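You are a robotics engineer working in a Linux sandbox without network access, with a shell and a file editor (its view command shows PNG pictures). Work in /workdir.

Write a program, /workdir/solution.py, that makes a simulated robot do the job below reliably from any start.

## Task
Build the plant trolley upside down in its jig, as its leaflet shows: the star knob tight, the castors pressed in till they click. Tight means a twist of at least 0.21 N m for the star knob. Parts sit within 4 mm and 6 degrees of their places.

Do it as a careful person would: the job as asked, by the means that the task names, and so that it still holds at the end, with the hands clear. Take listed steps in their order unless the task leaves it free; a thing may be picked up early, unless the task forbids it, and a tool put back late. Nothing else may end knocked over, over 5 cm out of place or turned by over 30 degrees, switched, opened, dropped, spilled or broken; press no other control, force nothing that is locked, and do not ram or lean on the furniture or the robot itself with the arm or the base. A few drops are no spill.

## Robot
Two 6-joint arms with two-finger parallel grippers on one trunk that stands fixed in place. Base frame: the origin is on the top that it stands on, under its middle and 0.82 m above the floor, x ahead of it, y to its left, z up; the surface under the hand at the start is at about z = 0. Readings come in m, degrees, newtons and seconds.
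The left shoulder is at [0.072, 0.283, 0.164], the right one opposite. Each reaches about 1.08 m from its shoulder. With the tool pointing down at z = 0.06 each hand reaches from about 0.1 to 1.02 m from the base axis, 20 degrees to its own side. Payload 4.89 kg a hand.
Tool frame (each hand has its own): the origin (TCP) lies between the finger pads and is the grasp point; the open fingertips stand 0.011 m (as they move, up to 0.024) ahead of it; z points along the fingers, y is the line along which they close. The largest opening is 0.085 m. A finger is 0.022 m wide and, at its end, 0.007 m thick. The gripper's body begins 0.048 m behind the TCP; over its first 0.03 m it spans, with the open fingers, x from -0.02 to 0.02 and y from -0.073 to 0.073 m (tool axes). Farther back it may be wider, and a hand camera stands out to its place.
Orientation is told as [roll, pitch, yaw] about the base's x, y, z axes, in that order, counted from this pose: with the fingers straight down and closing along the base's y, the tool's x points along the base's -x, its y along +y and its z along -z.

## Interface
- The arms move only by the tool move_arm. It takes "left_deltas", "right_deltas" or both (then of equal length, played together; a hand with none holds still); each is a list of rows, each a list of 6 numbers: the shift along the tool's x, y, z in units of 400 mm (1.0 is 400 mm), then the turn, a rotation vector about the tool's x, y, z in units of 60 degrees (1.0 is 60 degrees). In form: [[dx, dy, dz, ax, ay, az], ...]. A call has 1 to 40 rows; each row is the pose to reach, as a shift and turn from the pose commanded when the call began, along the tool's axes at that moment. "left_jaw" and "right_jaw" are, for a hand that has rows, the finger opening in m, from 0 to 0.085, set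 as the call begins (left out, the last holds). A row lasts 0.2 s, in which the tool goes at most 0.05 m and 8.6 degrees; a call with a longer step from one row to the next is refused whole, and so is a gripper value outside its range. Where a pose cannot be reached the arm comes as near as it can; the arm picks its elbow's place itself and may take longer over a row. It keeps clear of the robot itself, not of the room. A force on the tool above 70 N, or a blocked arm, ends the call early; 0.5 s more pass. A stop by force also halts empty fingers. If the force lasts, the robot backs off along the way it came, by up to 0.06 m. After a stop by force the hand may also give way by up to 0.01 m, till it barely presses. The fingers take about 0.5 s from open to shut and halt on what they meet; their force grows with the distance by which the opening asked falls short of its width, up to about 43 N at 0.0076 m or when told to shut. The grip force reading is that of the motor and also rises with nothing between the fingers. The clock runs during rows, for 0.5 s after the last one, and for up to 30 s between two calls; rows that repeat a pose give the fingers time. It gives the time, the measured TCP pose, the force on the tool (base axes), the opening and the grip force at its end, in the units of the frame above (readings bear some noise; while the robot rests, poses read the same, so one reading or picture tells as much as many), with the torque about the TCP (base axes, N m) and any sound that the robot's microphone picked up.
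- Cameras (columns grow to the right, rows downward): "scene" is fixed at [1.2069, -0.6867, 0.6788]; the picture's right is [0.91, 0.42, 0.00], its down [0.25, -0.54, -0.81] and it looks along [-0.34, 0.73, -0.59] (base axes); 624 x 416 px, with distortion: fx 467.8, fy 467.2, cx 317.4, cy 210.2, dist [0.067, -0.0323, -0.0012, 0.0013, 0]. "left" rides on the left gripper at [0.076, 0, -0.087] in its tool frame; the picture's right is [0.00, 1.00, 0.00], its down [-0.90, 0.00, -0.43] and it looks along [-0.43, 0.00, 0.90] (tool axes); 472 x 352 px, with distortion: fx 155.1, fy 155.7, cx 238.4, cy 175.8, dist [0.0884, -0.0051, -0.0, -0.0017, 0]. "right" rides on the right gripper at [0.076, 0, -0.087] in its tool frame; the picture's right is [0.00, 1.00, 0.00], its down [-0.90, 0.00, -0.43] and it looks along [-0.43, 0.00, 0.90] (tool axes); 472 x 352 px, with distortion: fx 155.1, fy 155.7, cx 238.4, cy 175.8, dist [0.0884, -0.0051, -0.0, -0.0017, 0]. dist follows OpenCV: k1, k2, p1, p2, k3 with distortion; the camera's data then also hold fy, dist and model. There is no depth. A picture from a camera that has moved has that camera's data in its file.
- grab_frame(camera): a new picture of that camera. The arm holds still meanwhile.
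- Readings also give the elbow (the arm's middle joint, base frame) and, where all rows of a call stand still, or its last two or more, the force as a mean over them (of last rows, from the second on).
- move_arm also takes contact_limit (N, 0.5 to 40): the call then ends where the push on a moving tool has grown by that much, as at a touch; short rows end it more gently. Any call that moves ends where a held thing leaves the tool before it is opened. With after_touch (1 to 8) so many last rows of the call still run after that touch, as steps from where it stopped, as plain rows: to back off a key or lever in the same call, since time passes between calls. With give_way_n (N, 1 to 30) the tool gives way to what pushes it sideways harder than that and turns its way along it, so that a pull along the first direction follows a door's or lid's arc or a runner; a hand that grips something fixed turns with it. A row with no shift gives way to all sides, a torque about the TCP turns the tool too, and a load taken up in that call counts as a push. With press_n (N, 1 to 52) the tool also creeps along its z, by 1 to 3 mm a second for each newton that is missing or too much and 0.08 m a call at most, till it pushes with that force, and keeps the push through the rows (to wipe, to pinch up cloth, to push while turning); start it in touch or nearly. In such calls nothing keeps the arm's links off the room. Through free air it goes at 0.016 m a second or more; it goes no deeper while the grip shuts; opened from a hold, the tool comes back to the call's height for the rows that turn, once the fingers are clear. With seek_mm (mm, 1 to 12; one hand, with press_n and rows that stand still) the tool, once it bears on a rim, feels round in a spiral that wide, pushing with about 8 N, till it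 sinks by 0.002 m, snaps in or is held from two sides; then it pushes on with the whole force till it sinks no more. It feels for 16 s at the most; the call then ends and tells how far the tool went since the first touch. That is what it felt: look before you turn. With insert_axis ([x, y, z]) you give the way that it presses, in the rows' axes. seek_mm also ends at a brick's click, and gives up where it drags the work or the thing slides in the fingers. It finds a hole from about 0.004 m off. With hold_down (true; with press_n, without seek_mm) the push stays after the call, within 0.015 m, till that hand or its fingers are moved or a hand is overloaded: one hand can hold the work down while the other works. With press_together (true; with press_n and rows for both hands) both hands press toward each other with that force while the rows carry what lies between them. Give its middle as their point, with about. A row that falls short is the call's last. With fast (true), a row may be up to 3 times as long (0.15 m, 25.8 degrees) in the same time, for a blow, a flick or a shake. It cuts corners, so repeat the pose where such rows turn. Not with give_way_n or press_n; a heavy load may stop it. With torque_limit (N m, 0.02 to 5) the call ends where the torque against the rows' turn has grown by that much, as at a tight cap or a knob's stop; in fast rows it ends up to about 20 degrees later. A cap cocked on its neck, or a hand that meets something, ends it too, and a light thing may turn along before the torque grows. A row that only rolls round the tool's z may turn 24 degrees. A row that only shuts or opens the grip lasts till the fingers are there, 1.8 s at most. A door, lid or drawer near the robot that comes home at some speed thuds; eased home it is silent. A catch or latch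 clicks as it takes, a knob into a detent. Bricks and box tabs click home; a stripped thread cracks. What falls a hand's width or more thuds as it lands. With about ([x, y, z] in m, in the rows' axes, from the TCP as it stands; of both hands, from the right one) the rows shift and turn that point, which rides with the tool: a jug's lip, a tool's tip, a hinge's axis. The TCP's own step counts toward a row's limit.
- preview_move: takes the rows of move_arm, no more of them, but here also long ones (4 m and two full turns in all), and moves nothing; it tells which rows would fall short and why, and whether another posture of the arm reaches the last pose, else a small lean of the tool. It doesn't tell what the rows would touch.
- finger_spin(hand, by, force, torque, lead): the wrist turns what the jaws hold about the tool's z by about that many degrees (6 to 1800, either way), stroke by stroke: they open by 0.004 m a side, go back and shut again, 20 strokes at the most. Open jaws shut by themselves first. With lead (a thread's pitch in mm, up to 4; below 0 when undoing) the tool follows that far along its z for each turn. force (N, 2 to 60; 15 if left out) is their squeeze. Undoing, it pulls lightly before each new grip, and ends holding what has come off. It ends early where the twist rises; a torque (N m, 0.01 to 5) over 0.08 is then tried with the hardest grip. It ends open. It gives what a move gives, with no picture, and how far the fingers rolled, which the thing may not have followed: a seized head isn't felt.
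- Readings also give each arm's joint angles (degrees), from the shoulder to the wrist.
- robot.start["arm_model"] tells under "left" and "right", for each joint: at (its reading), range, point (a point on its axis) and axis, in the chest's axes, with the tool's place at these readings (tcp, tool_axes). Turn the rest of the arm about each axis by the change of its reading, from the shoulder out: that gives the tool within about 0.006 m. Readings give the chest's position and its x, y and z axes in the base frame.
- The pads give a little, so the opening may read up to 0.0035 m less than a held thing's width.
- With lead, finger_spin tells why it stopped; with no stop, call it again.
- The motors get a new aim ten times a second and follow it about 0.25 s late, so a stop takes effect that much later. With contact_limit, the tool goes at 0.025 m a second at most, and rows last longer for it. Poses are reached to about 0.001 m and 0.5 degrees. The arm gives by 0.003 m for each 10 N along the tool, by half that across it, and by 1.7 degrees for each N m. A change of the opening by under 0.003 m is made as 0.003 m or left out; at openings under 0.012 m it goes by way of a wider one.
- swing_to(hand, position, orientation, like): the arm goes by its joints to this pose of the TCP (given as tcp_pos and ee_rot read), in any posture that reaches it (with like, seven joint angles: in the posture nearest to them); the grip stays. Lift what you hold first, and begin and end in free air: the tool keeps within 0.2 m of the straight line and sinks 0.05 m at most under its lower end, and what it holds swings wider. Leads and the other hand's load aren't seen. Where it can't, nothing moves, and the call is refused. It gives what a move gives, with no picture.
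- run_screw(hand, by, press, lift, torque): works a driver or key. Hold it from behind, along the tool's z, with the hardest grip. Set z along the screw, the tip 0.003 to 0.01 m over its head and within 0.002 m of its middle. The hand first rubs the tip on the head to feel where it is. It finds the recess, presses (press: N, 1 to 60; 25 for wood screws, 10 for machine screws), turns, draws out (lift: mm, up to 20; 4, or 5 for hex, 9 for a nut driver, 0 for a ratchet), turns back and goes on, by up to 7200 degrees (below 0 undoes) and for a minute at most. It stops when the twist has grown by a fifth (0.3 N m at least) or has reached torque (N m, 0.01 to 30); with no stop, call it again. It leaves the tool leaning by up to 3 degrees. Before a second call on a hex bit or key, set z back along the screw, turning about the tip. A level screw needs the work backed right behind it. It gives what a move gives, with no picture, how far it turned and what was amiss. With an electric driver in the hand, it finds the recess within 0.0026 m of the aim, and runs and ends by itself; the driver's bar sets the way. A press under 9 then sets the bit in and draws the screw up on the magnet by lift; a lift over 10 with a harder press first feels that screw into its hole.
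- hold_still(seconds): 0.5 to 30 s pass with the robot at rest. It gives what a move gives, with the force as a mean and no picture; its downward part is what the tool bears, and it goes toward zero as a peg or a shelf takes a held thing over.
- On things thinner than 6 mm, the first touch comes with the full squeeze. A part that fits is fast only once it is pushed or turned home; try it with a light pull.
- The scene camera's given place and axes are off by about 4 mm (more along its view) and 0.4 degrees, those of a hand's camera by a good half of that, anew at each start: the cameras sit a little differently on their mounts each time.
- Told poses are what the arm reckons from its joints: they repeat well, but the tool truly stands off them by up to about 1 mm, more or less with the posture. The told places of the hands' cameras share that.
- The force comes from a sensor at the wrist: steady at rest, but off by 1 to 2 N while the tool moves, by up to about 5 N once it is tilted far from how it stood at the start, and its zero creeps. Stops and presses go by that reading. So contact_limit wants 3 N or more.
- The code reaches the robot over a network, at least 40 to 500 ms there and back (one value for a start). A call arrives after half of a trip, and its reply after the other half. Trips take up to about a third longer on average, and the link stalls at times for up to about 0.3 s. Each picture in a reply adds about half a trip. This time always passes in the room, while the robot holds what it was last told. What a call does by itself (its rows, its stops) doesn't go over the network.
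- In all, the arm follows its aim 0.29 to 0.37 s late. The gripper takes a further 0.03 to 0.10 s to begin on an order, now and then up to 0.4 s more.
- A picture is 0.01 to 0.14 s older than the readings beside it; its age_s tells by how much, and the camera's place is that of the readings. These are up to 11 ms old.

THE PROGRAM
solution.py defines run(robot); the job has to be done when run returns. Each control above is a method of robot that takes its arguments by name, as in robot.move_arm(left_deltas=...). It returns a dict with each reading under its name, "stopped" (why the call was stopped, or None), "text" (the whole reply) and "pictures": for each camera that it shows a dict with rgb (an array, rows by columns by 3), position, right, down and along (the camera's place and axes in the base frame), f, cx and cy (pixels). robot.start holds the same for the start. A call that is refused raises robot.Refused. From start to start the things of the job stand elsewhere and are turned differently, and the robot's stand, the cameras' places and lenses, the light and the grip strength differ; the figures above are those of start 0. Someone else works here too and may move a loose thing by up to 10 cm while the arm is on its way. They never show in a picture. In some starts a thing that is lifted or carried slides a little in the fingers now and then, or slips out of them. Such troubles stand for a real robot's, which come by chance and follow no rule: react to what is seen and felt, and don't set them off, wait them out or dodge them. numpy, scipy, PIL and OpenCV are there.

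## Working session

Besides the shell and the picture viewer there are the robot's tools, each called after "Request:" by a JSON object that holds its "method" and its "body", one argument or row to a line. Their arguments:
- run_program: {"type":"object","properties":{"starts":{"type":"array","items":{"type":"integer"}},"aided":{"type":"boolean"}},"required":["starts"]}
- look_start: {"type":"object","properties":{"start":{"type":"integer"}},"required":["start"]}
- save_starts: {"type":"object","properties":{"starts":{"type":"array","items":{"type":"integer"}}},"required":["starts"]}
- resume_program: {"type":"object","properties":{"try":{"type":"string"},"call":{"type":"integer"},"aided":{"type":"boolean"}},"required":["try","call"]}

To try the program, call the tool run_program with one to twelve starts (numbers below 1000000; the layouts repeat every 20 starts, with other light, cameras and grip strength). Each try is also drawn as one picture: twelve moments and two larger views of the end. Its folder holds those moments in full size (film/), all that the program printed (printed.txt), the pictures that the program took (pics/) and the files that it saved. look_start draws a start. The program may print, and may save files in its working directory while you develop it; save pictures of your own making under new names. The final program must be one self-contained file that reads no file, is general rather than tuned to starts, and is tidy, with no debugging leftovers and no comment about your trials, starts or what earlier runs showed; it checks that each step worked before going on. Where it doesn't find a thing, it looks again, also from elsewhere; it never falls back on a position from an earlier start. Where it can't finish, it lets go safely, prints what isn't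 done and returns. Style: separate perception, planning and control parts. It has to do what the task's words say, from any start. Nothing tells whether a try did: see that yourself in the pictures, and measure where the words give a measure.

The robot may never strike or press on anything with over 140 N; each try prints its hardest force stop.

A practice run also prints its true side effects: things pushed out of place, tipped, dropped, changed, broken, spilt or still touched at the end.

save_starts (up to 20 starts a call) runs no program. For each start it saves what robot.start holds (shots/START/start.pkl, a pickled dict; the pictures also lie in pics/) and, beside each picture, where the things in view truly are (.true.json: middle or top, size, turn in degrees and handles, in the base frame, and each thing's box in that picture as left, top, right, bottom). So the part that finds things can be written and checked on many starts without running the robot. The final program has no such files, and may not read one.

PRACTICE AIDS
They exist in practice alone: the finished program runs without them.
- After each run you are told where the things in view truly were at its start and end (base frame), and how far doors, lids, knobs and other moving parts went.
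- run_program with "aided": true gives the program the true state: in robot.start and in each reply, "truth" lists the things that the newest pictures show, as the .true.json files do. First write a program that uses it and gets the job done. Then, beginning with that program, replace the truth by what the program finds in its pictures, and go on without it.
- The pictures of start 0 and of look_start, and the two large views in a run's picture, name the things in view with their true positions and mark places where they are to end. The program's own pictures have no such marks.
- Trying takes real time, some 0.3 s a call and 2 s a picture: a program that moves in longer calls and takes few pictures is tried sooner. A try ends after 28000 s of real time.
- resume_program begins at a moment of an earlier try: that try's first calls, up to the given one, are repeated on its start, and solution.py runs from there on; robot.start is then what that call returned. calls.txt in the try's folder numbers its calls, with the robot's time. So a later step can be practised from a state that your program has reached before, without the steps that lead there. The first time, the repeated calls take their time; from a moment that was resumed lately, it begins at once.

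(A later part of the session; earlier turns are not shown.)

```bash
cd /workdir && cat src/3_control.py src/4_job.py
```

```text
# ======================================================================================
# Control
# ======================================================================================

class Setback(Exception):
    """A step went wrong in a way that another attempt may mend."""


class Lost(Setback):
    """The part is no longer in the fingers."""


class Stuck(Exception):
    """The job can't go on."""


class Hand:
    """One arm: keeps track of its commanded pose and offers guarded moves."""

    ROW_UNITS = np.r_[[0.4] * 3, [np.radians(60)] * 3]

    def __init__(self, robot, side):
        self.robot, self.side = robot, side
        self.load = None
        self.read(robot.start)
        self.aim = self.pose.copy()

    def read(self, reply):
        roll, pitch, yaw = reply[f'{self.side}_ee_rot']
        self.pose = frame(*reply[f'{self.side}_tcp_pos'], yaw, pitch, roll) @ FINGERS_DOWN
        self.force = np.array(reply[f'{self.side}_ft_force'])
        self.opening = reply[f'{self.side}_width']
        self.stopped = reply.get('stopped') or ''
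        heard = ' '.join(line for line in reply.get('text', '').splitlines() if line.startswith('heard'))
        self.clicked = 'snap' in heard or 'click' in heard

    @property
    def height(self):
        return place(self.pose)[2]

    def command(self, poses, jaw=None, **options):
        """Plays rows through these poses. Tells whether they ran to their end."""
        rows = [(twist_between(self.aim, pose) / self.ROW_UNITS).tolist() for pose in poses]
        if jaw is not None:
            options[f'{self.side}_jaw'] = float(np.clip(jaw, 0, FULL_OPENING))
        self.read(self.robot.move_arm(**{f'{self.side}_deltas': rows}, **options))
        if 'line' in self.stopped:
            way = unit(place(poses[-1]) - place(self.aim))
            self.aim = shifted(self.aim, way * ((place(self.pose) - place(self.aim)) @ way))
        elif self.stopped or 'press_n' in options:
            self.aim = self.pose.copy()
        else:
            self.aim = poses[-1].copy()
        if self.load and self.opening < self.load.part.kind.width / 2:
            raise Lost(f'the {self.load.part.kind.name} slipped out')
        return not self.stopped

    def travel(self, poses, jaw=None):
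        """Follows a path through free air."""
        for first in range(0, len(poses), 20):
            if not self.command(poses[first:first + 20], jaw if first == 0 else None):
                raise Setback(f'the {self.side} hand was stopped on its way')
        miss = twist_between(self.aim, self.pose)
        if length(miss[:3]) > 0.006 or length(miss[3:]) > 0.05:
            self.aim = self.pose.copy()
            raise Setback(f'the {self.side} hand fell short')
        self.aim = twisted(self.aim, 0.3 * miss)

    def line(self, goal, step):
        twist = twist_between(self.aim, goal)
        count = int(np.ceil(max(length(twist[:3]) / step, np.degrees(length(twist[3:])) / 5, 1e-6)))
        return np.array([twisted(self.aim, twist * (index + 1) / count) for index in range(count)])

    def glide(self, goal, step=0.02, jaw=None):
        """A short straight move through free air."""
        self.travel(self.line(goal, step), jaw)

    def creep(self, shift, limit=5.0):
        """A slow straight move that ends at a touch. Tells whether it touched."""
        return not self.command(self.line(shifted(self.aim, shift), 0.004), contact_limit=limit)

    def seek(self, reach):
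        """Feels round on a rim for the way down."""
        self.command([self.aim] * 2, press_n=8, seek_mm=reach, insert_axis=(-self.aim[2, :3]).tolist())

    def set_fingers(self, opening):
        self.command([self.aim] * 2, opening)

    def grasp(self, width):
        """Shuts the fingers softly, then hard. Tells whether they hold something of that width."""
        shut = self.command([self.aim] * 2, width - 0.002) and self.command([self.aim] * 2, 0.0)
        return shut and abs(self.opening - width) < 0.004

    def relax(self):
        """Takes the push off whatever the hand bears on."""
        if length(place(self.pose) - place(self.aim)) > 0.0012:
            self.command(self.line(shifted(self.aim, place(self.pose) - place(self.aim)), 0.006))

    def press(self, most):
        """Pushes straight down in small steps till something clicks. Tells whether it did."""
        rest, start = self.force.copy(), self.height
        for _ in range(20):
            push = self.force - rest
            if push[2] > most or start - self.height > 0.008:
                break
            self.command([shifted(self.aim, np.r_[np.clip(push[:2] / 5000, -0.0015, 0.0015), -0.003])])
            if self.clicked:
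                return True
        return False

    def screw(self, torque, lead):
        """Turns what the fingers hold till it is tight. Tells whether it became so."""
        self.load = None
        self.read(self.robot.finger_spin(hand=self.side, by=1800, force=20, torque=torque, lead=lead))
        self.aim = self.pose.copy()
        if 'nothing' in self.stopped:
            raise Lost('the knob left the fingers')
        return 'torque' in self.stopped

    def picture(self):
        return self.robot.grab_frame(camera=self.side)['pictures'][self.side]


# ======================================================================================
# The job
# ======================================================================================

ATTEMPTS = 5
KNOB_TORQUE, KNOB_LEAD = 0.32, 1.0
MOST_PRESS = 46.0


class Job:
    def __init__(self, robot):
        self.robot = robot
        self.hands = {side: Hand(robot, side) for side in SIDES}
        self.mounts = {side: np.zeros(6) for side in SIDES}
        self.parked = dict.fromkeys(SIDES, False)
        self.world = self.planner = None
        self.steps_left = ['cross beam', 'washer', 'star knob', 'end guards', 'sockets', 'castors']

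    # ---- moving and looking

    def go(self, hand, goal, opening=None):
        """Brings a hand to a pose through free air, once the other is out of its way."""
        for other in self.hands.values():
            if other is not hand:
                self.park(other)
        self.parked[hand.side] = False
        width = max(hand.opening, opening or 0.0)
        hand.travel(self.planner.route(hand.side, hand.aim, goal, width, hand.load), opening)

    def park(self, hand):
        if not self.parked[hand.side]:
            hand.travel(self.planner.route(hand.side, hand.aim, self.planner.park(hand.side), hand.opening, hand.load))
            self.parked[hand.side] = True

    def look(self, hand):
        view = View(hand.picture(), self.mounts[hand.side], [(hand.pose, gripper_pieces(hand.opening))])
        view.balance(self.world.board)
        return view

    def others(self, part):
        return [other for other in self.world.parts
                if other is not part and part.box.distance(place(other.pose)) < 0.15]

    # ---- finding the kit

    def find_bench(self):
        picture = self.robot.start['pictures']['scene']
        for _ in range(3):
            view = View(picture)
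            board = find_board(view)
            if board:
                view.balance(board)
                leaflet = find_leaflet(view, board)
                if leaflet:
                    self.world = World(board, leaflet)
                    self.planner = Planner(self.robot.start, self.world)
                    return
            for hand in self.hands.values():
                hand.glide(shifted(hand.aim, (0, 0.05 * np.sign(place(hand.aim)[1]), 0.06)))
            picture = self.robot.grab_frame(camera='scene')['pictures']['scene']
        raise Stuck('the kit and its leaflet were not found')

    def overview(self, point, yaw):
        """A picture of a point from high over it, with the hand that took it."""
        yaws = [heading(self.world.board.pose) + yaw]
        options = {side: self.planner.viewpoint(side, point, 0.18, yaws) for side in SIDES}
        side = min(SIDES, key=lambda name: options[name][1])
        if not np.isfinite(options[side][1]):
            return []
        self.go(self.hands[side], options[side][0], FULL_OPENING)
        return [(side, self.look(self.hands[side]))]

    def scan(self, stations, across):
        """Pictures along the board, looking one way on the way out and the other on the way back."""
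        points = carried(self.world.board.pose, [(across, along, 0.0) for along in stations])
        shots = [shot for point in points for shot in self.overview(point, 90)]
        return shots + [shot for point in points[::-1] for shot in self.overview(point, -90)]

    def calibrate(self, hand, views, marks):
        """Finds how a hand's camera sits, by looking at the same holes from three sides."""
        rings = [[self.planner.viewpoint(hand.side, place(pose), 0.1, [yaw]) for yaw in (110, 0, -110)] for _, pose in marks]
        for pose, _ in min(rings, key=lambda ring: sum(strain for _, strain in ring)):
            self.go(hand, pose, FULL_OPENING)
            views.append(self.look(hand))
        self.mounts[hand.side] = calibrate(views, marks)[0]

    def take_stock(self, views):
        """Adds the parts that the pictures show to the list. Tells whether the kit is complete."""
        world = self.world
        for kind in LOOSE_KINDS:
            for pose, match in find_parts(views, kind, world):
                along = abs(pose[:3, 0] @ world.board.pose[:3, 1]) > 0.95
                in_jig = kind is CROSS_BEAM and along and length((place(pose) - place(world.board.pose))[:2]) < 0.03
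                part = Part(STUDDED_BEAM if in_jig else kind, pose, fitted=in_jig)
                room = all(other.box.distance(place(part.box.pose)) > 0.005 for other in world.parts)
                if room and match > SURE_MATCH - 0.05 and len(world.all(part.kind)) < kind.count:
                    world.parts.append(part)
        return all(len(world.all(kind)) == kind.count for kind in LOOSE_KINDS + (STUDDED_BEAM,))

    def survey(self):
        self.find_bench()
        world = self.world
        shots = self.scan((-0.3, -0.1, 0.1, 0.3), -0.02)
        views = [view for _, view in shots]
        marks = find_marks(views, world)
        if not marks:
            raise Stuck('no part of the kit was found')
        for side in SIDES[::-1]:
            self.calibrate(self.hands[side], [view for name, view in shots if name == side], marks)
        leaflet_on_board = inverse(world.board.pose) @ world.leaflet.pose
        world.board.pose = fit_sheet(views, BOARD, world.board.pose)
        world.leaflet.pose = fit(views, LEAFLET, world.board.pose @ leaflet_on_board, (0.002, 0.003, 0, 0, 0, 0.5))[0]
        for stations, across in (((-0.36, -0.2, 0.0, 0.2, 0.36), -0.07), ((-0.36, -0.2, 0.0, 0.2, 0.36), 0.05), (None, None)):
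            if self.take_stock(views):
                break
            if stations is None:
                raise Stuck('the kit was not all found')
            views = [view for _, view in self.scan(stations, across)]
        world.racks = [Box.around(levelled(part.pose), (-0.06, -0.02, -0.03), (0.06, 0.02, 0)) for part in world.all(CASTOR)]
        world.racks += [Box.around(part.pose, (-0.025, -0.025, -0.03), (0.025, 0.025, -0.0115)) for part in world.all(SOCKET)]

    def search(self, part):
        """Looks for a part that is not where it was, first round that place and then all over the board."""
        point = place(part.pose) * (1, 1, 0) + UP * self.world.floor
        for looks in (lambda: self.overview(point, 90) + self.overview(point, -90), lambda: self.scan((-0.36, -0.2, 0.0, 0.2, 0.36), -0.02)):
            views = [view for _, view in looks()]
            for pose, match in find_parts(views, part.kind, self.world):
                middle = place(Part(part.kind, pose).box.pose)
                if match > SURE_MATCH - 0.05 and all(other.box.distance(middle) > 0.005 for other in self.world.parts if other is not part):
                    part.pose, part.lost = pose, False
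                    return
        raise Stuck(f'the {part.kind.name} was not found again')

    # ---- picking up and putting down

    def sight(self, view, part, radius=0.006):
        """Brings a part's pose up to date from a picture. Tells whether it is there."""
        view = view.among(self.others(part))
        yaws = range(0, 72, 8) if part.kind is KNOB else (0,)
        pose, match = fit([view], part.kind, sweep(view, part.kind, part.pose, radius, yaws), LEVEL_SPREAD)
        if match > LEAST_MATCH:
            part.pose = pose
        return match > LEAST_MATCH

    def pick(self, transfer):
        hand, part, kind = self.hands[transfer.side], transfer.part, transfer.part.kind
        self.go(hand, transfer.pick @ LOOK_OFFSET, kind.width + FINGER_PLAY)
        part.lost = True
        before = part.pose
        if not self.sight(self.look(hand), part):
            raise Setback(f'the {kind.name} is not where it was')
        if kind is KNOB:
            transfer.pick_turn += 72 * round(wrapped(heading(before) - heading(part.pose)) / 72)
        clear = kind.overlap + 0.01
        hand.glide(shifted(transfer.pick, clear * UP))
        if hand.creep(place(transfer.pick) - place(hand.aim)) and hand.height > place(transfer.pick)[2] + 0.002:
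            hand.glide(shifted(hand.aim, clear * UP))
            raise Setback(f'the fingers met something at the {kind.name}')
        if not hand.grasp(kind.width):
            hand.set_fingers(kind.width + FINGER_PLAY)
            hand.glide(shifted(hand.aim, clear * UP))
            raise Setback(f'the fingers missed the {kind.name}')
        part.lost = False
        hand.load = Load(part, inverse(hand.pose) @ part.pose @ frame(yaw=transfer.pick_turn))
        hand.glide(shifted(hand.aim, max(kind.travel + 0.015, self.world.floor + 0.045 - part.bottom) * UP))
        return hand

    def inspect(self, hand, view):
        """Measures how the part lies in the fingers."""
        load = hand.load
        guess = hand.pose @ load.hold
        pivot = frame(*place(hand.pose @ frame(z=0.015))) @ shifted(hand.pose, -place(hand.pose))
        pose, match = fit([view], load.part.kind, guess, (0.001, 0.001, 0.0003, 0.2, 0.5, 0.3), pivot)
        if match > LEAST_MATCH:
            load.hold = inverse(hand.pose) @ pose
        load.part.pose = hand.pose @ load.hold
        return match

    def sight_seat(self, view, seat):
        if not self.sight(view, seat.base, 0.004):
            raise Setback(f'the seat for the {seat.kind.name} was not seen')
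        pose = seat.pose
        if seat.kind in (GUARD, SOCKET):
            hole = shifted(pose, -UP * place(seat.offset)[2])
            found, match = fit([view.among(self.others(seat.base))], HOLE, hole, LEVEL_SPREAD)
            if match > LEAST_MATCH:
                pose = shifted(pose, place(found) - place(hole))
        return pose

    def lower(self, hand, goal, slack, reach):
        """Lowers the load till it is within slack of the goal's height, feeling for the way in where it stops short."""
        for _ in range(3):
            hand.creep((place(goal)[2] - 0.003 - hand.height) * UP)
            if hand.height < place(goal)[2] + slack:
                return
            hand.seek(reach)
            if hand.height < place(goal)[2] + slack:
                return
        raise Setback(f'the {hand.load.part.kind.name} did not go in')

    def let_go(self, hand, part):
        hand.relax()
        hand.load = None
        hand.set_fingers(part.kind.width + FINGER_PLAY)
        hand.glide(shifted(hand.aim, (part.kind.overlap + 0.012) * UP))

    def hover(self, hand, goal):
        hand.glide(shifted(goal, 0.008 * UP))
        hand.glide(goal)

    def put(self, hand, seat, turn):
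        """Carries the load to its seat, fits it there and checks it."""
        part, kind = hand.load.part, seat.kind
        look = seat.pose @ frame(yaw=turn) @ inverse(hand.load.hold) @ LOOK_OFFSET
        self.go(hand, look)
        view = self.look(hand)
        self.inspect(hand, view)
        target = self.sight_seat(view, seat) @ frame(yaw=turn)
        goal = target @ inverse(hand.load.hold)
        outward = 0.002 * target[:3, 0] * (kind is GUARD)
        self.hover(hand, shifted(goal, outward + (kind.travel + 0.004) * UP))
        if kind is KNOB:
            hand.creep(-0.012 * UP)
            hand.seek(3)
            if not any(hand.screw(KNOB_TORQUE, KNOB_LEAD) for _ in range(6)):
                raise Setback('the knob did not become tight')
        else:
            self.lower(hand, goal, {WASHER: 0.005, SOCKET: 0.004, CASTOR: 0.005}.get(kind, 0.0025), 2 if kind is GUARD else 3)
        if kind is GUARD:
            hand.creep(target[:3, 0] * ((place(goal) - place(hand.pose)) @ target[:3, 0]) + 0.001 * UP, 6.0)
        if kind is CASTOR and not hand.clicked and not hand.press(MOST_PRESS):
            print('no click')
        self.let_go(hand, part)
        part.pose, part.fitted = target, True
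        self.go(hand, look)
        if not self.sight(self.look(hand), part):
            print('not seen in its seat', kind.name)
        return part

    def set_down(self, hand, pose, turn):
        part = hand.load.part
        goal = pose @ frame(yaw=turn) @ inverse(hand.load.hold)
        self.go(hand, shifted(goal, 0.03 * UP))
        hand.creep(-0.036 * UP)
        part.pose = hand.pose @ hand.load.hold
        part.pose = frame(*place(part.pose)[:2], place(pose)[2], heading(part.pose))
        self.let_go(hand, part)

    def bring(self, seat):
        for part in self.world.loose(seat.kind):
            if part.lost:
                self.search(part)
        parts = self.world.loose(seat.kind)
        transfer = self.planner.best_transfer(parts, seat.pose)
        if transfer is None:
            first, stop = self.planner.relay(parts, seat.pose)
            self.set_down(self.pick(first), stop, first.seat_turn)
            transfer = self.planner.best_transfer([first.part], seat.pose)
        return self.put(self.pick(transfer), seat, transfer.seat_turn)

    def recover(self, setback):
        print(f'Trying again: {setback}.')
        for hand in self.hands.values():
            if hand.load:
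                hand.load.part.lost, hand.load.part.pose = True, hand.pose @ hand.load.hold
                if hand.opening > hand.load.part.kind.width / 2:
                    raise Stuck(str(setback))
                hand.load = None

    def install(self, seat):
        for _ in range(ATTEMPTS):
            try:
                return self.bring(seat)
            except Setback as setback:
                self.recover(setback)
        raise Stuck(f'the {seat.kind.name} could not be fitted')

    def build(self):
        self.survey()
        studded = self.world.all(STUDDED_BEAM)[0]
        if studded.pose[:3, 0] @ self.world.board.pose[:3, 1] < 0:
            studded.pose = studded.pose @ frame(yaw=180)
        cross = self.install(Seat(CROSS_BEAM, studded, frame(yaw=90)))
        if cross.pose[:3, 0] @ studded.pose[:3, 1] < 0:
            cross.pose = cross.pose @ frame(yaw=180)
        self.install(Seat(WASHER, studded, frame(z=0.003)))
        self.install(Seat(KNOB, studded, frame(z=0.024)))
        ends = [(cross, 180), (studded, 0), (cross, 0), (studded, 180)]
        guards = [self.install(Seat(GUARD, beam, frame(yaw=yaw) @ frame(x=HOLE_PITCH, z=0.003))) for beam, yaw in ends]
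        sockets = [self.install(Seat(SOCKET, guard, frame(z=0.006))) for guard in guards]
        for socket, (beam, _) in zip(sockets, ends):
            self.install(Seat(CASTOR, socket, frame(yaw=heading(beam.pose) - heading(socket.pose))))
        for hand in self.hands.values():
            self.park(hand)


def run(robot):
    Job(robot).build()
```

```bash
cd /workdir && cat src/1_perception.py
```

```text
# ======================================================================================
# Perception
# ======================================================================================

FAINTEST_EDGE = 5.0             # grey levels a pixel
BLEED = 0.4                     # pixels by which a light patch may look wider than it is


class View:
    """A picture with its camera's geometry and the things that stand in the camera's way."""

    def __init__(self, picture, mount=np.zeros(6), screens=()):
        self.rgb = cv2.GaussianBlur(np.asarray(picture['rgb'], np.float32)[..., :3], (0, 0), 0.6)
        left, _, right = np.linalg.svd(np.array([picture['right'], picture['down'], picture['along']]).T)
        self.told = np.eye(4)
        self.told[:3, :3], self.told[:3, 3] = left @ right, picture['position']
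        self.focal = np.array([picture['f'], picture.get('fy', picture['f'])])
        self.centre = np.array([picture['cx'], picture['cy']])
        self.lens = np.array(picture.get('dist', np.zeros(5)), float)
        self.screens = list(screens)
        self.remount(mount)

    def remount(self, mount):
        self.pose = twisted(self.told, mount)

    def among(self, parts):
        """The same view, knowing that these parts may hide what lies behind them."""
        view = copy.copy(self)
        view.screens = self.screens + [(part.pose, part.kind.pieces) for part in parts]
        return view

    def balance(self, board):
        """Scales the colours so that the kit's board has its usual one."""
        grid = np.stack(np.meshgrid(np.linspace(-1, 1, 60), np.linspace(-1, 1, 60), [0]), -1).reshape(-1, 3)
        points = carried(board.pose, grid * BOARD.high)
        pixels = self.project(points)
        weights = self.shows(points) / length(points - place(self.pose), axis=1) ** 2
        colours = self.colours(pixels)
        weights *= colours[:, 2] > 1.04 * colours[:, 0]
        weights *= colours[:, 2] > 0.95 * colours[:, 1]
        if np.count_nonzero(weights) > 20:
            order = np.argsort(colours.sum(axis=1))
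            share = np.cumsum(weights[order]) / weights.sum()
            lit = order[(share > 0.5) & (share <= 0.9) & (weights[order] > 0)]
            if len(lit):
                scaled = self.rgb * (BOARD_COLOUR / np.median(colours[lit], axis=0)).astype(np.float32)
                clipped = np.clip((self.rgb - 235) / 15, 0, 1)
                self.rgb = scaled + clipped * (scaled.max(axis=-1, keepdims=True) - scaled)

    def flat(self, points):
        local = (points - place(self.pose)) @ self.pose[:3, :3]
        return local[..., :2] / np.maximum(local[..., 2:], 1e-3)

    def project(self, points):
        x, y = np.moveaxis(np.clip(self.flat(points), -2.5, 2.5), -1, 0)
        k1, k2, p1, p2, k3 = self.lens
        square = x * x + y * y
        bounded = np.minimum(square, 4.0)
        scale = 1 + bounded * (k1 + bounded * (k2 + bounded * k3))
        bent = [x * scale + 2 * p1 * x * y + p2 * (square + 2 * x * x),
                y * scale + p1 * (square + 2 * y * y) + 2 * p2 * x * y]
        return np.stack(bent, axis=-1) * self.focal + self.centre

    def colours(self, pixels, image=None):
        image = self.rgb if image is None else image
        flat = pixels.reshape(-1, 2).astype(np.float32)
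        padded = np.vstack([flat, np.zeros((-len(flat) % 512 + 512, 2), np.float32)]).reshape(-1, 512, 2)
        values = cv2.remap(image, padded, None, cv2.INTER_LINEAR, borderMode=cv2.BORDER_REPLICATE)
        return values.reshape(-1, 3)[:len(flat)].reshape(pixels.shape[:-1] + (3,))

    def shows(self, points):
        """Which points lie in the picture with nothing known in front of them."""
        pixels = self.project(points)
        seen = np.all((pixels > 3) & (pixels < np.array(self.rgb.shape[1::-1]) - 4), axis=-1)
        seen &= (points - place(self.pose)) @ self.pose[:3, 2] > 0.01
        for pose, pieces in self.screens:
            local, eye = carried(inverse(pose), points), place(inverse(pose) @ self.pose)
            for piece in pieces:
                if piece.solid:
                    seen &= ~crosses(local, eye, piece.planes, grow=0.001)
        return seen

    def shows_well(self, kind, pose):
        """Whether the picture shows a whole part, and from above."""
        steep = unit(place(self.pose) - place(pose))[2] > 0.65
        return steep and self.shows(carried(pose, (kind.low + kind.high) / 2 + cuboid(-np.ones(3), np.ones(3)) * 0.4 * (kind.high - kind.low))).all()


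@dataclass
class Outline:
    """Samples of the edges that a part would show: points in its axes and normals in the picture."""
    points: np.ndarray
    normals: np.ndarray
    contrasts: np.ndarray
    owners: np.ndarray


def outline_of(view, kind, pose, spacing=1.5):
    eye = place(inverse(pose) @ view.pose)
    samples = [np.zeros((0, 9))]
    for number, piece in enumerate(kind.pieces):
        if piece.contrast is None or not piece.solid and abs(unit(eye - piece.cloud.mean(axis=0)) @ piece.normal) < 0.25:
            continue
        flat = view.flat(carried(pose, piece.cloud)) * view.focal
        order = cv2.convexHull(flat.astype(np.float32), returnPoints=False)[:, 0]
        order = np.r_[order, order[0]][::-1 if piece.hole else 1]
        run = np.r_[0, np.cumsum(length(np.diff(flat[order], axis=0), axis=1))]
        count = int(np.clip(run[-1] / spacing, 12, 160))
        steps = (np.arange(count) + 0.5) * run[-1] / count
        before, points, after = (np.stack([np.interp((steps + ahead) % run[-1], run, axis)
                                           for axis in piece.cloud[order].T], axis=1) for ahead in (-0.7, 0, 0.7))
        along = unit(view.project(carried(pose, after)) - view.project(carried(pose, before)))
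        seen = view.shows(carried(pose, points))
        for other in kind.pieces:
            if other.solid and other is not piece:
                blends = piece.solid and other.stuff == piece.stuff
                seen &= ~crosses(points, eye, other.planes, -0.0003, -1.0 if blends else 0.0)
        samples.append(np.c_[points, along[:, 1], -along[:, 0], np.tile(piece.contrast + (number,), (count, 1))][seen])
    samples = np.vstack(samples)
    return Outline(samples[:, :3], samples[:, 3:5], samples[:, 5:8], samples[:, 8].astype(int))


def edge_strength(view, pixels, outline):
    """How sharply the colour steps at these pixels (..., sample, 2) in the way the outline expects."""
    step = (view.colours(pixels - 0.7 * outline.normals) - view.colours(pixels + 0.7 * outline.normals)) / 1.4
    return np.where(outline.contrasts.any(axis=1), (step * outline.contrasts).sum(axis=-1), length(step, axis=-1))


def nearest_edges(view, pixels, outline, reach):
    """For each sample: how far along its normal the picture's edge lies, and how much to trust it."""
    offsets = np.arange(-reach - 0.5, reach + 0.75, 0.5)
    strength = edge_strength(view, pixels + offsets[:, None, None] * outline.normals, outline)
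    strength *= 200 / (view.colours(pixels).mean(axis=-1) + 50)
    inner, before, after = strength[1:-1], strength[:-2], strength[2:]
    peaks = np.where((inner >= before) & (inner >= after), inner, 0)
    best = (peaks * np.exp(-0.5 * (offsets[1:-1, None] / reach) ** 2)).argmax(axis=0), np.arange(len(pixels))
    bend = np.minimum(before[best] - 2 * inner[best] + after[best], -1e-6)
    gaps = offsets[1:-1][best[0]] + 0.25 * np.clip((before[best] - after[best]) / bend, -1, 1)
    return gaps, np.clip((peaks[best] - 0.6 * FAINTEST_EDGE) / (1.4 * FAINTEST_EDGE), 0, 1)


def tints(colours):
    """Lightness, and how warm and how green the colours are for it."""
    red, green, blue = np.moveaxis(colours, -1, 0)
    light = (red + green + blue) / 3 + 1
    return light, (red - blue) / light, (green - (red + blue) / 2) / light


def looks_like(stuff, colours):
    """Which colours could be this stuff, in light or shade."""
    light, warm, verdant = tints(colours)
    plain = (verdant < 0.12) & (warm < 0.2)
    return {'green': verdant > 0.14,
            'wood': (warm > -0.1) & (verdant < 0.15),
            'white': (verdant < 0.12) & (warm < 0.13) & (light > 80),
            'steel': plain,
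            'tyre': plain & (light > 45),
            'dark': plain & (light < 125),
            'paper': (warm > -0.08) & (warm < 0.3) & (np.abs(verdant) < 0.08) & (light > 80),
            None: light > 0}[stuff]


def stands_out_as(stuff, colours):
    """How much, from 0 to 1, the colours are this stuff rather than board, wood or shadow."""
    light, warm, verdant = tints(colours)
    grey = np.minimum.reduce([(0.1 - verdant) / 0.04, (0.15 - warm) / 0.08, (warm + 0.23) / 0.07])
    return np.clip({'green': (verdant - 0.1) / 0.1,
                    'wood': np.minimum((warm - 0.05) / 0.1, (0.15 - verdant) / 0.05),
                    'white': np.minimum(grey, (light - 100) / 80),
                    'steel': np.minimum(grey, (light - 70) / 50),
                    'tyre': np.minimum(grey, (light - 40) / 80),
                    'dark': np.minimum(grey, (140 - light) / 40),
                    'grey': grey,
                    'shade': np.minimum((140 - light) / 60, (0.15 - verdant) / 0.05)}[stuff], 0, 1)


def right_stuff(view, kind, pixels, outline):
    """Which samples have their piece's colour on its side of the outline."""
    colours = view.colours(pixels - 2.0 * outline.normals)
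    right = np.zeros(len(pixels), bool)
    for number in np.unique(outline.owners):
        own = outline.owners == number
        right[own] = looks_like(kind.pieces[number].stuff, colours[own])
    return right


def fit(views, kind, guess, spread, pivot=None, reaches=(3.0, 2.0, 2.0, 1.5)):
    """Moves a pose till the part's outline lies on the pictures' edges, allowing for light that bleeds over them.

    spread tells how far the pose may be off, as three shifts and three turns along the pivot's axes.
    Returns the pose and the share of the outline that the pictures bear out.
    """
    pivot = frame(*place(guess)) if pivot is None else pivot
    held = inverse(pivot) @ guess
    scale = np.r_[spread[:3], np.radians(spread[3:])]
    state = np.zeros(7)
    for reach in reaches:
        pose = twisted(pivot, state[:6] * scale) @ held
        nudged = twisted(pivot, (state[:6] + 0.01 * np.eye(6)) * scale) @ held
        slopes, gaps, trust, tinted, shares = [], [], [], [], []
        for view in views:
            outline = outline_of(view, kind, pose)
            pixels = view.project(carried(pose, outline.points))
            moves = ((view.project(carried(nudged, outline.points)) - pixels) * outline.normals).sum(axis=-1).T / 0.01
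            inner, outer = (view.colours(pixels + way * outline.normals).mean(axis=-1) for way in (-2.5, 2.5))
            bleed = BLEED * np.tanh((inner - outer) / 50)
            pixels += state[6] * bleed[:, None] * outline.normals
            found = nearest_edges(view, pixels, outline, reach)
            slopes.append(np.c_[moves, bleed])
            gaps.append(found[0])
            trust.append(found[1])
            tinted.append(right_stuff(view, kind, pixels, outline))
            shares.append(1 / np.maximum(np.bincount(outline.owners)[outline.owners], 12) ** 0.7)
        slopes, gaps, trust, tinted, shares = map(np.concatenate, (slopes, gaps, trust, tinted, shares))
        if len(gaps) < 10:
            return guess, 0.0
        step = np.zeros(7)
        for _ in range(5):
            weights = trust / (1 + ((gaps - slopes @ step) / (0.3 * reach)) ** 2) ** 2
            step = np.linalg.solve(slopes.T * weights @ slopes + np.eye(7), slopes.T * weights @ gaps - state)
        state += step
    leeway = 0.7 + 0.0005 * views[0].focal[0] / length(place(guess) - place(views[0].pose))
    borne_out = trust * tinted * (np.abs(gaps - slopes @ step) < leeway)
    return twisted(pivot, state[:6] * scale) @ held, float(np.average(borne_out, weights=shares))


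def sweep(view, kind, guess, radius, yaws=(0,), axes=np.eye(3)[:2]):
    """The pose near a guess, shifted along two axes and turned about the vertical, with the strongest edges."""
    pitch = max(length(place(guess) - place(view.pose)) / view.focal[0], radius / 12)
    steps = np.arange(-np.ceil(radius / pitch), np.ceil(radius / pitch) + 1) * pitch
    shifts = np.stack(np.meshgrid(steps, steps), axis=-1).reshape(-1, 2) @ axes
    best, best_pose = -np.inf, guess
    for yaw in yaws:
        pose = shifted(frame(yaw=yaw) @ shifted(guess, -place(guess)), place(guess))
        outline = outline_of(view, kind, pose, spacing=2.5)
        if len(outline.points) >= 8:
            strength = edge_strength(view, view.project(carried(pose, outline.points) + shifts[:, None]), outline)
            score = np.tanh(strength / (4 * FAINTEST_EDGE)).mean(axis=1)
            if score.max() > best:
                best, best_pose = score.max(), shifted(pose, shifts[score.argmax()])
    return best_pose


def top_view(view, pose, half, pitch):
    """The picture laid onto a level rectangle, with the points that its pixels stand for."""
    xs, ys = (np.arange(-extent, extent, pitch) for extent in half[:2])
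    grid = np.stack(np.meshgrid(xs, ys, [0.0], indexing='ij'), axis=-1)[:, :, 0]
    points = carried(pose, grid.reshape(-1, 3)).reshape(grid.shape)
    return view.colours(view.project(points)), points


def find_sheet(view, likeness, sheet, spots, turns, margin):
    """Where a flat rectangle has the most likeness just inside its edges and the least just outside."""
    middle, half = (sheet.high + sheet.low) / 2, (sheet.high - sheet.low) / 2
    grid = np.array(list(itertools.product(np.linspace(-1, 1, 12), np.linspace(-1, 1, 12), [0])))
    border = grid[np.abs(grid).max(axis=1) == 1]
    image = cv2.GaussianBlur(np.dstack([likeness] * 3).astype(np.float32), (0, 0), 1.5)
    image[[0, -1]] = image[:, [0, -1]] = 0.5
    best, pose = 0.25, None
    for turn in turns:
        within, beyond = (view.colours(view.project(carried(turn, middle + border * (half + way)) + spots[:, None]), image)
                          for way in (-margin, margin))
        score = (within - beyond)[..., 0].mean(axis=1)
        if score.max() > best:
            best, pose = score.max(), shifted(turn, spots[score.argmax()])
    return None if pose is None else Part(sheet, fit_sheet([view], sheet, pose))


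def fit_sheet(views, sheet, guess):
    return fit(views, sheet, guess, (0.01, 0.01, 0, 0, 0, 2), reaches=(12.0, 8.0, 5.0, 3.0, 2.0))[0]


def find_board(view):
    """The kit's board, cool-coloured on the warm table, or None."""
    cool = (view.rgb[..., 2] - view.rgb[..., 0]) / (view.rgb.mean(axis=-1) + 1)
    spots = itertools.product(np.arange(0.4, 1.1, 0.015), np.arange(-0.4, 0.4, 0.015), [BOARD_THICKNESS])
    turns = [frame(yaw=yaw) for yaw in range(-12, 13, 3)]
    return find_sheet(view, np.clip(1 + cool / 0.4, 0, 1), BOARD, np.array(list(spots)), turns, 0.015)


def find_leaflet(view, board):
    """The leaflet that leans behind the board, or None."""
    shifts = np.array(list(itertools.product(np.arange(-0.2, 0.01, 0.01), np.arange(-0.4, 0.4, 0.01), [0.0])))
    spots = carried(board.pose, shifts + BOARD.low * (1, 0, 1))
    turns = [frame(yaw=heading(board.pose) + yaw, pitch=LEAFLET_SLOPE) for yaw in range(-9, 10, 3)]
    return find_sheet(view, looks_like('paper', view.rgb), LEAFLET, spots, turns, 0.012)


def likely_spots(view, board, patch, height, most):
    """Points at a height over the board where the picture shows a patch of some stuff, the clearest first."""
    stuff, size, _ = patch
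    pitch = 0.002
    image, points = top_view(view, shifted(board.pose, UP * height), BOARD.high + 0.12, pitch)
    shown = view.shows(points.reshape(-1, 3)).reshape(points.shape[:2])
    likeness = (stands_out_as(stuff, image) * shown).astype(np.float32)
    centre, surround = (cv2.GaussianBlur(likeness, (0, 0), share * size / pitch) for share in (0.3, 0.6))
    clearness = (centre - surround) * shown * (unit(place(view.pose) - points)[..., 2] > 0.6)
    peaks = (clearness > 0.04) & (clearness == cv2.dilate(clearness, np.ones((9, 9))))
    return points[peaks][np.argsort(-clearness[peaks])][:most]


LEVEL_SPREAD = (0.005, 0.005, 0, 0, 0, 6)
LEAST_MATCH, SURE_MATCH = 0.5, 0.7


def recognise(view, kind, guess, radius):
    """The part standing upright with its middle near a guess, turned any way, and how well the picture bears it out."""
    middle = (kind.low + kind.high) / 2 * (1, 1, 0)
    span = 1 if kind.turns is ROUND else 360 // len(kind.turns)
    tries = []
    for yaw in range(0, span, 12):
        pose = frame(*place(guess), yaw=yaw) @ frame(*-middle) @ frame(pitch=kind.droop)
        tries.append(fit([view], kind, sweep(view, kind, pose, radius), LEVEL_SPREAD, reaches=(2.5, 1.5)))
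    tries.sort(key=lambda found: -found[1])
    return max((fit([view], kind, pose, LEVEL_SPREAD) for pose, _ in tries[:4]), key=lambda found: found[1])


def stuff_maps(view, kind):
    """For each stuff of a kind: how much each pixel speaks for it (1) or against it (-1)."""
    taken = np.ones(view.rgb.shape[:2], np.uint8)
    taken[1:-1, 1:-1] = 0
    for pose, pieces in view.screens:
        for piece in pieces:
            if piece.solid and piece.stuff != 'wood':
                cv2.fillConvexPoly(taken, cv2.convexHull(view.project(carried(pose, piece.cloud)).round().astype(np.int32)), 1)
    maps = {stuff: np.where(taken, 0.0, 2 * stands_out_as(stuff, view.rgb) - 1) for stuff in set(kind.appearance.stuffs)}
    return {stuff: cv2.GaussianBlur(image.astype(np.float32), (0, 0), 1.0) for stuff, image in maps.items()}


def coverage(views, maps, kind, poses):
    """For each pose, how well the part's silhouettes would cover its colours in the pictures."""
    look, total = kind.appearance, 0.0
    points = carried(poses, look.points)
    for view, images in zip(views, maps):
        to_eye = np.einsum('ij,ijk->ik', place(view.pose) - points.mean(axis=1), poses[:, :3, :3])
        areas = look.areas[(to_eye @ look.DIRECTIONS.T).argmax(axis=1)]
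        pixels = view.project(points).astype(np.float32)
        for stuff, image in images.items():
            own = look.stuffs == stuff
            total += (cv2.remap(image, pixels[:, own].copy(), None, cv2.INTER_LINEAR) * areas[:, own]).sum(axis=1)
    return total / len(views)


def climb(score, pivot, spread, count):
    """Scatters poses round a pivot and lets each climb a score; the weaker ones drop out. Returns the rest, best first."""
    random = np.random.default_rng(0)
    spread = np.r_[spread[:3], np.radians(spread[3:])]
    poses = twisted(pivot, random.normal(size=(count, 6)) * spread)
    scores = score(poses)
    for step in range(48):
        stride = np.minimum(spread, [0.005] * 3 + [0.3 * (step % 2)] * 3) * 0.95 ** step
        tried = twisted(poses, random.normal(size=(len(poses), 6)) * stride)
        gains = score(tried) - scores
        poses[gains > 0], scores = tried[gains > 0], scores + np.maximum(gains, 0)
        if step % 8 == 7:
            best = np.argsort(-scores)[:int(0.65 * len(scores))]
            poses, scores = poses[best], scores[best]
    return poses


def distinct(poses, kind, most):
    """The first poses that are clearly turned against each other."""
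    kept = []
    for pose in poses:
        alike = turned(pose, kind.turns)[:, :3, :3]
        if len(kept) < most and all(np.einsum('ijk,jk->i', alike, other[:3, :3]).max() < 2.9 for other in kept):
            kept.append(pose)
    return kept


def find_tumbled(views, kind, point, world):
    """The part that lies near a point, any way up, as (pose, match)."""
    maps = [stuff_maps(view, kind) for view in views]
    centred = frame(*-kind.middle)

    def likelihood(poses):
        return coverage(views, maps, kind, poses) - np.maximum(world.sunk(carried(poses, kind.appearance.points[:40])) - 0.002, 0) / 0.02

    swarm = climb(lambda poses: likelihood(poses @ centred), frame(*point), (0.008, 0.008, 0.008, 170, 170, 170), 1500)
    found = [fit(views, kind.whole, pose, (0.004, 0.004, 0.004, 10, 10, 10), pose @ inverse(centred), (4.0, 3.0, 2.0, 2.0, 1.5))
             for pose in distinct(swarm @ centred, kind, 16)]
    DEBUG[:] = sorted([(item[1], likelihood(item[0][None])[0], item[0]) for item in found], key=lambda r: -r[0] - r[1])
    return max(found, key=lambda item: item[1] + likelihood(item[0][None])[0])


DEBUG = []


def find_held(view, tool, load):
    """How a part lies in the fingers: as it was taken, or slid and tipped between the pads. Gives (hold, match, slid)."""
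    kind = load.part.kind
    pivot = tool @ frame(z=0.015)
    down = -tool[2, :3] * (1, 0, 1)
    found = []
    for slide, tip in itertools.product((0, -0.003, 0.003, 0.006, 0.01, 0.014, 0.018, 0.022, 0.026), (0, -12, 12, -25, 25, -40, 40)):
        guess = pivot @ frame(*down * slide, pitch=tip) @ inverse(pivot) @ tool @ load.hold
        spread = (0.001, 0.001, 0.002, 0.2, 5, 0.3) if slide or tip else (0.001, 0.001, 0.0003, 0.2, 1, 0.3)
        if Part(kind, guess).box.distance(place(tool @ frame(z=0.02))) < 0.004:
            pose, match = fit([view], kind.whole, guess, spread, pivot)
            found.append((inverse(tool) @ pose, match, bool(slide or tip)))
    DEBUG[:] = found
    return max(found, key=lambda item: item[1] - 0.15 * item[2])


def find_beams(views, world):
    """Beams that lie flat, known by their pairs of holes, as (pose, match)."""
    holes = []
    for view in views:
        for spot in likely_spots(view, world.board, HOLE.patches[0], HOLE.stands, 16):
            pose, match = fit([view], HOLE, sweep(view, HOLE, frame(*spot), 0.004), LEVEL_SPREAD)
            if match > LEAST_MATCH and all(length(place(pose) - hole) > 0.01 for hole in holes):
                holes.append(place(pose))
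    guesses = [frame(*(a + b) / 2, yaw=np.degrees(np.arctan2(*(b - a)[1::-1])))
               for a, b in itertools.combinations(holes, 2) if abs(length(a - b) - 2 * HOLE_PITCH) < 0.012]
    return [max((fit([view], STUDDED_BEAM, guess, LEVEL_SPREAD) for view in views
                 if view.shows(carried(guess, circle(HOLE_PITCH, count=2))).any()), key=lambda found: found[1])
            for guess in guesses]


def find_parts(views, kind, world):
    """All upright parts of a kind that the pictures agree on, as (pose, match), the best first."""
    if kind is CROSS_BEAM:
        return sorted((item for item in find_beams(views, world) if item[1] > SURE_MATCH), key=lambda item: -item[1])
    found = []
    for view, patch in itertools.product(views, kind.patches):
        for spot in likely_spots(view, world.board, patch, kind.stands + patch[2], 12):
            if any(match > 0.85 and Part(kind, pose).box.distance(spot) < 0 for pose, match in found):
                continue
            pose, match = recognise(view, kind, frame(*spot[:2], world.floor + kind.stands), 0.3 * patch[1])
            if match > LEAST_MATCH and view.shows_well(kind, pose):
                matches = [match] + [fit([other], kind, sweep(other, kind, pose, 0.003), LEVEL_SPREAD)[1]
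                                     for other in views if other is not view and other.shows_well(kind, pose)]
                found.append((pose, sum(matches) / (len(matches) + 0.15)))
    return sorted((item for item in found if item[1] > LEAST_MATCH), key=lambda item: -item[1])


def find_marks(views, world):
    """Round holes at the heights where the kit has them, as (kind, pose)."""
    marks = []
    for kind, view in itertools.product((SOCKET, GUARD, HOLE), views):
        patch = kind.patches[0]
        for spot in likely_spots(view, world.board, patch, kind.stands + patch[2], 10):
            if all(length(spot - place(pose)) > 0.025 for _, pose in marks):
                pose, match = recognise(view, kind, frame(*spot[:2], world.floor + kind.stands), 0.3 * patch[1])
                if match > 0.85 and view.shows_well(kind, pose):
                    marks.append((SOCKET if kind is SOCKET else HOLE, pose))
    return marks


def calibrate(views, marks):
    """How a hand's camera truly sits on its mount, from round marks that it saw from several sides."""
    mount = np.zeros(6)
    spread = np.r_[[0.003] * 3, [np.radians(0.25)] * 3]
    points = np.array([place(pose) for _, pose in marks])
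    for radius in (0.008, 0.002):
        sightings = []
        for view, (number, (kind, _)) in itertools.product(views, enumerate(marks)):
            view.remount(mount)
            guess = frame(*points[number])
            around = carried(guess, circle(0.02, count=8))
            if view.shows(around).all() and unit(place(view.pose) - points[number])[2] > 0.7:
                pose, match = fit([view], kind, sweep(view, kind, guess, radius), LEVEL_SPREAD)
                if match > 0.65:
                    sightings.append((view, number, view.project(place(pose))))

        def misses(values):
            moved = points + np.c_[values[6:].reshape(-1, 2), np.zeros(len(points))] * 0.01
            errors = [values]
            for view, number, pixel in sightings:
                view.remount(values[:6] * spread)
                errors.append((view.project(moved[number]) - pixel) / 0.3)
            return np.concatenate(errors)

        solved = least_squares(misses, np.r_[mount / spread, np.zeros(2 * len(points))], loss='soft_l1', f_scale=1.5)
        mount = solved.x[:6] * spread
        points[:, :2] += solved.x[6:].reshape(-1, 2) * 0.01
    for view in views:
        view.remount(mount)
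    return mount, len(sightings), float(np.median(np.abs(solved.fun[len(solved.x):])) * 0.3 if sightings else np.inf)
```

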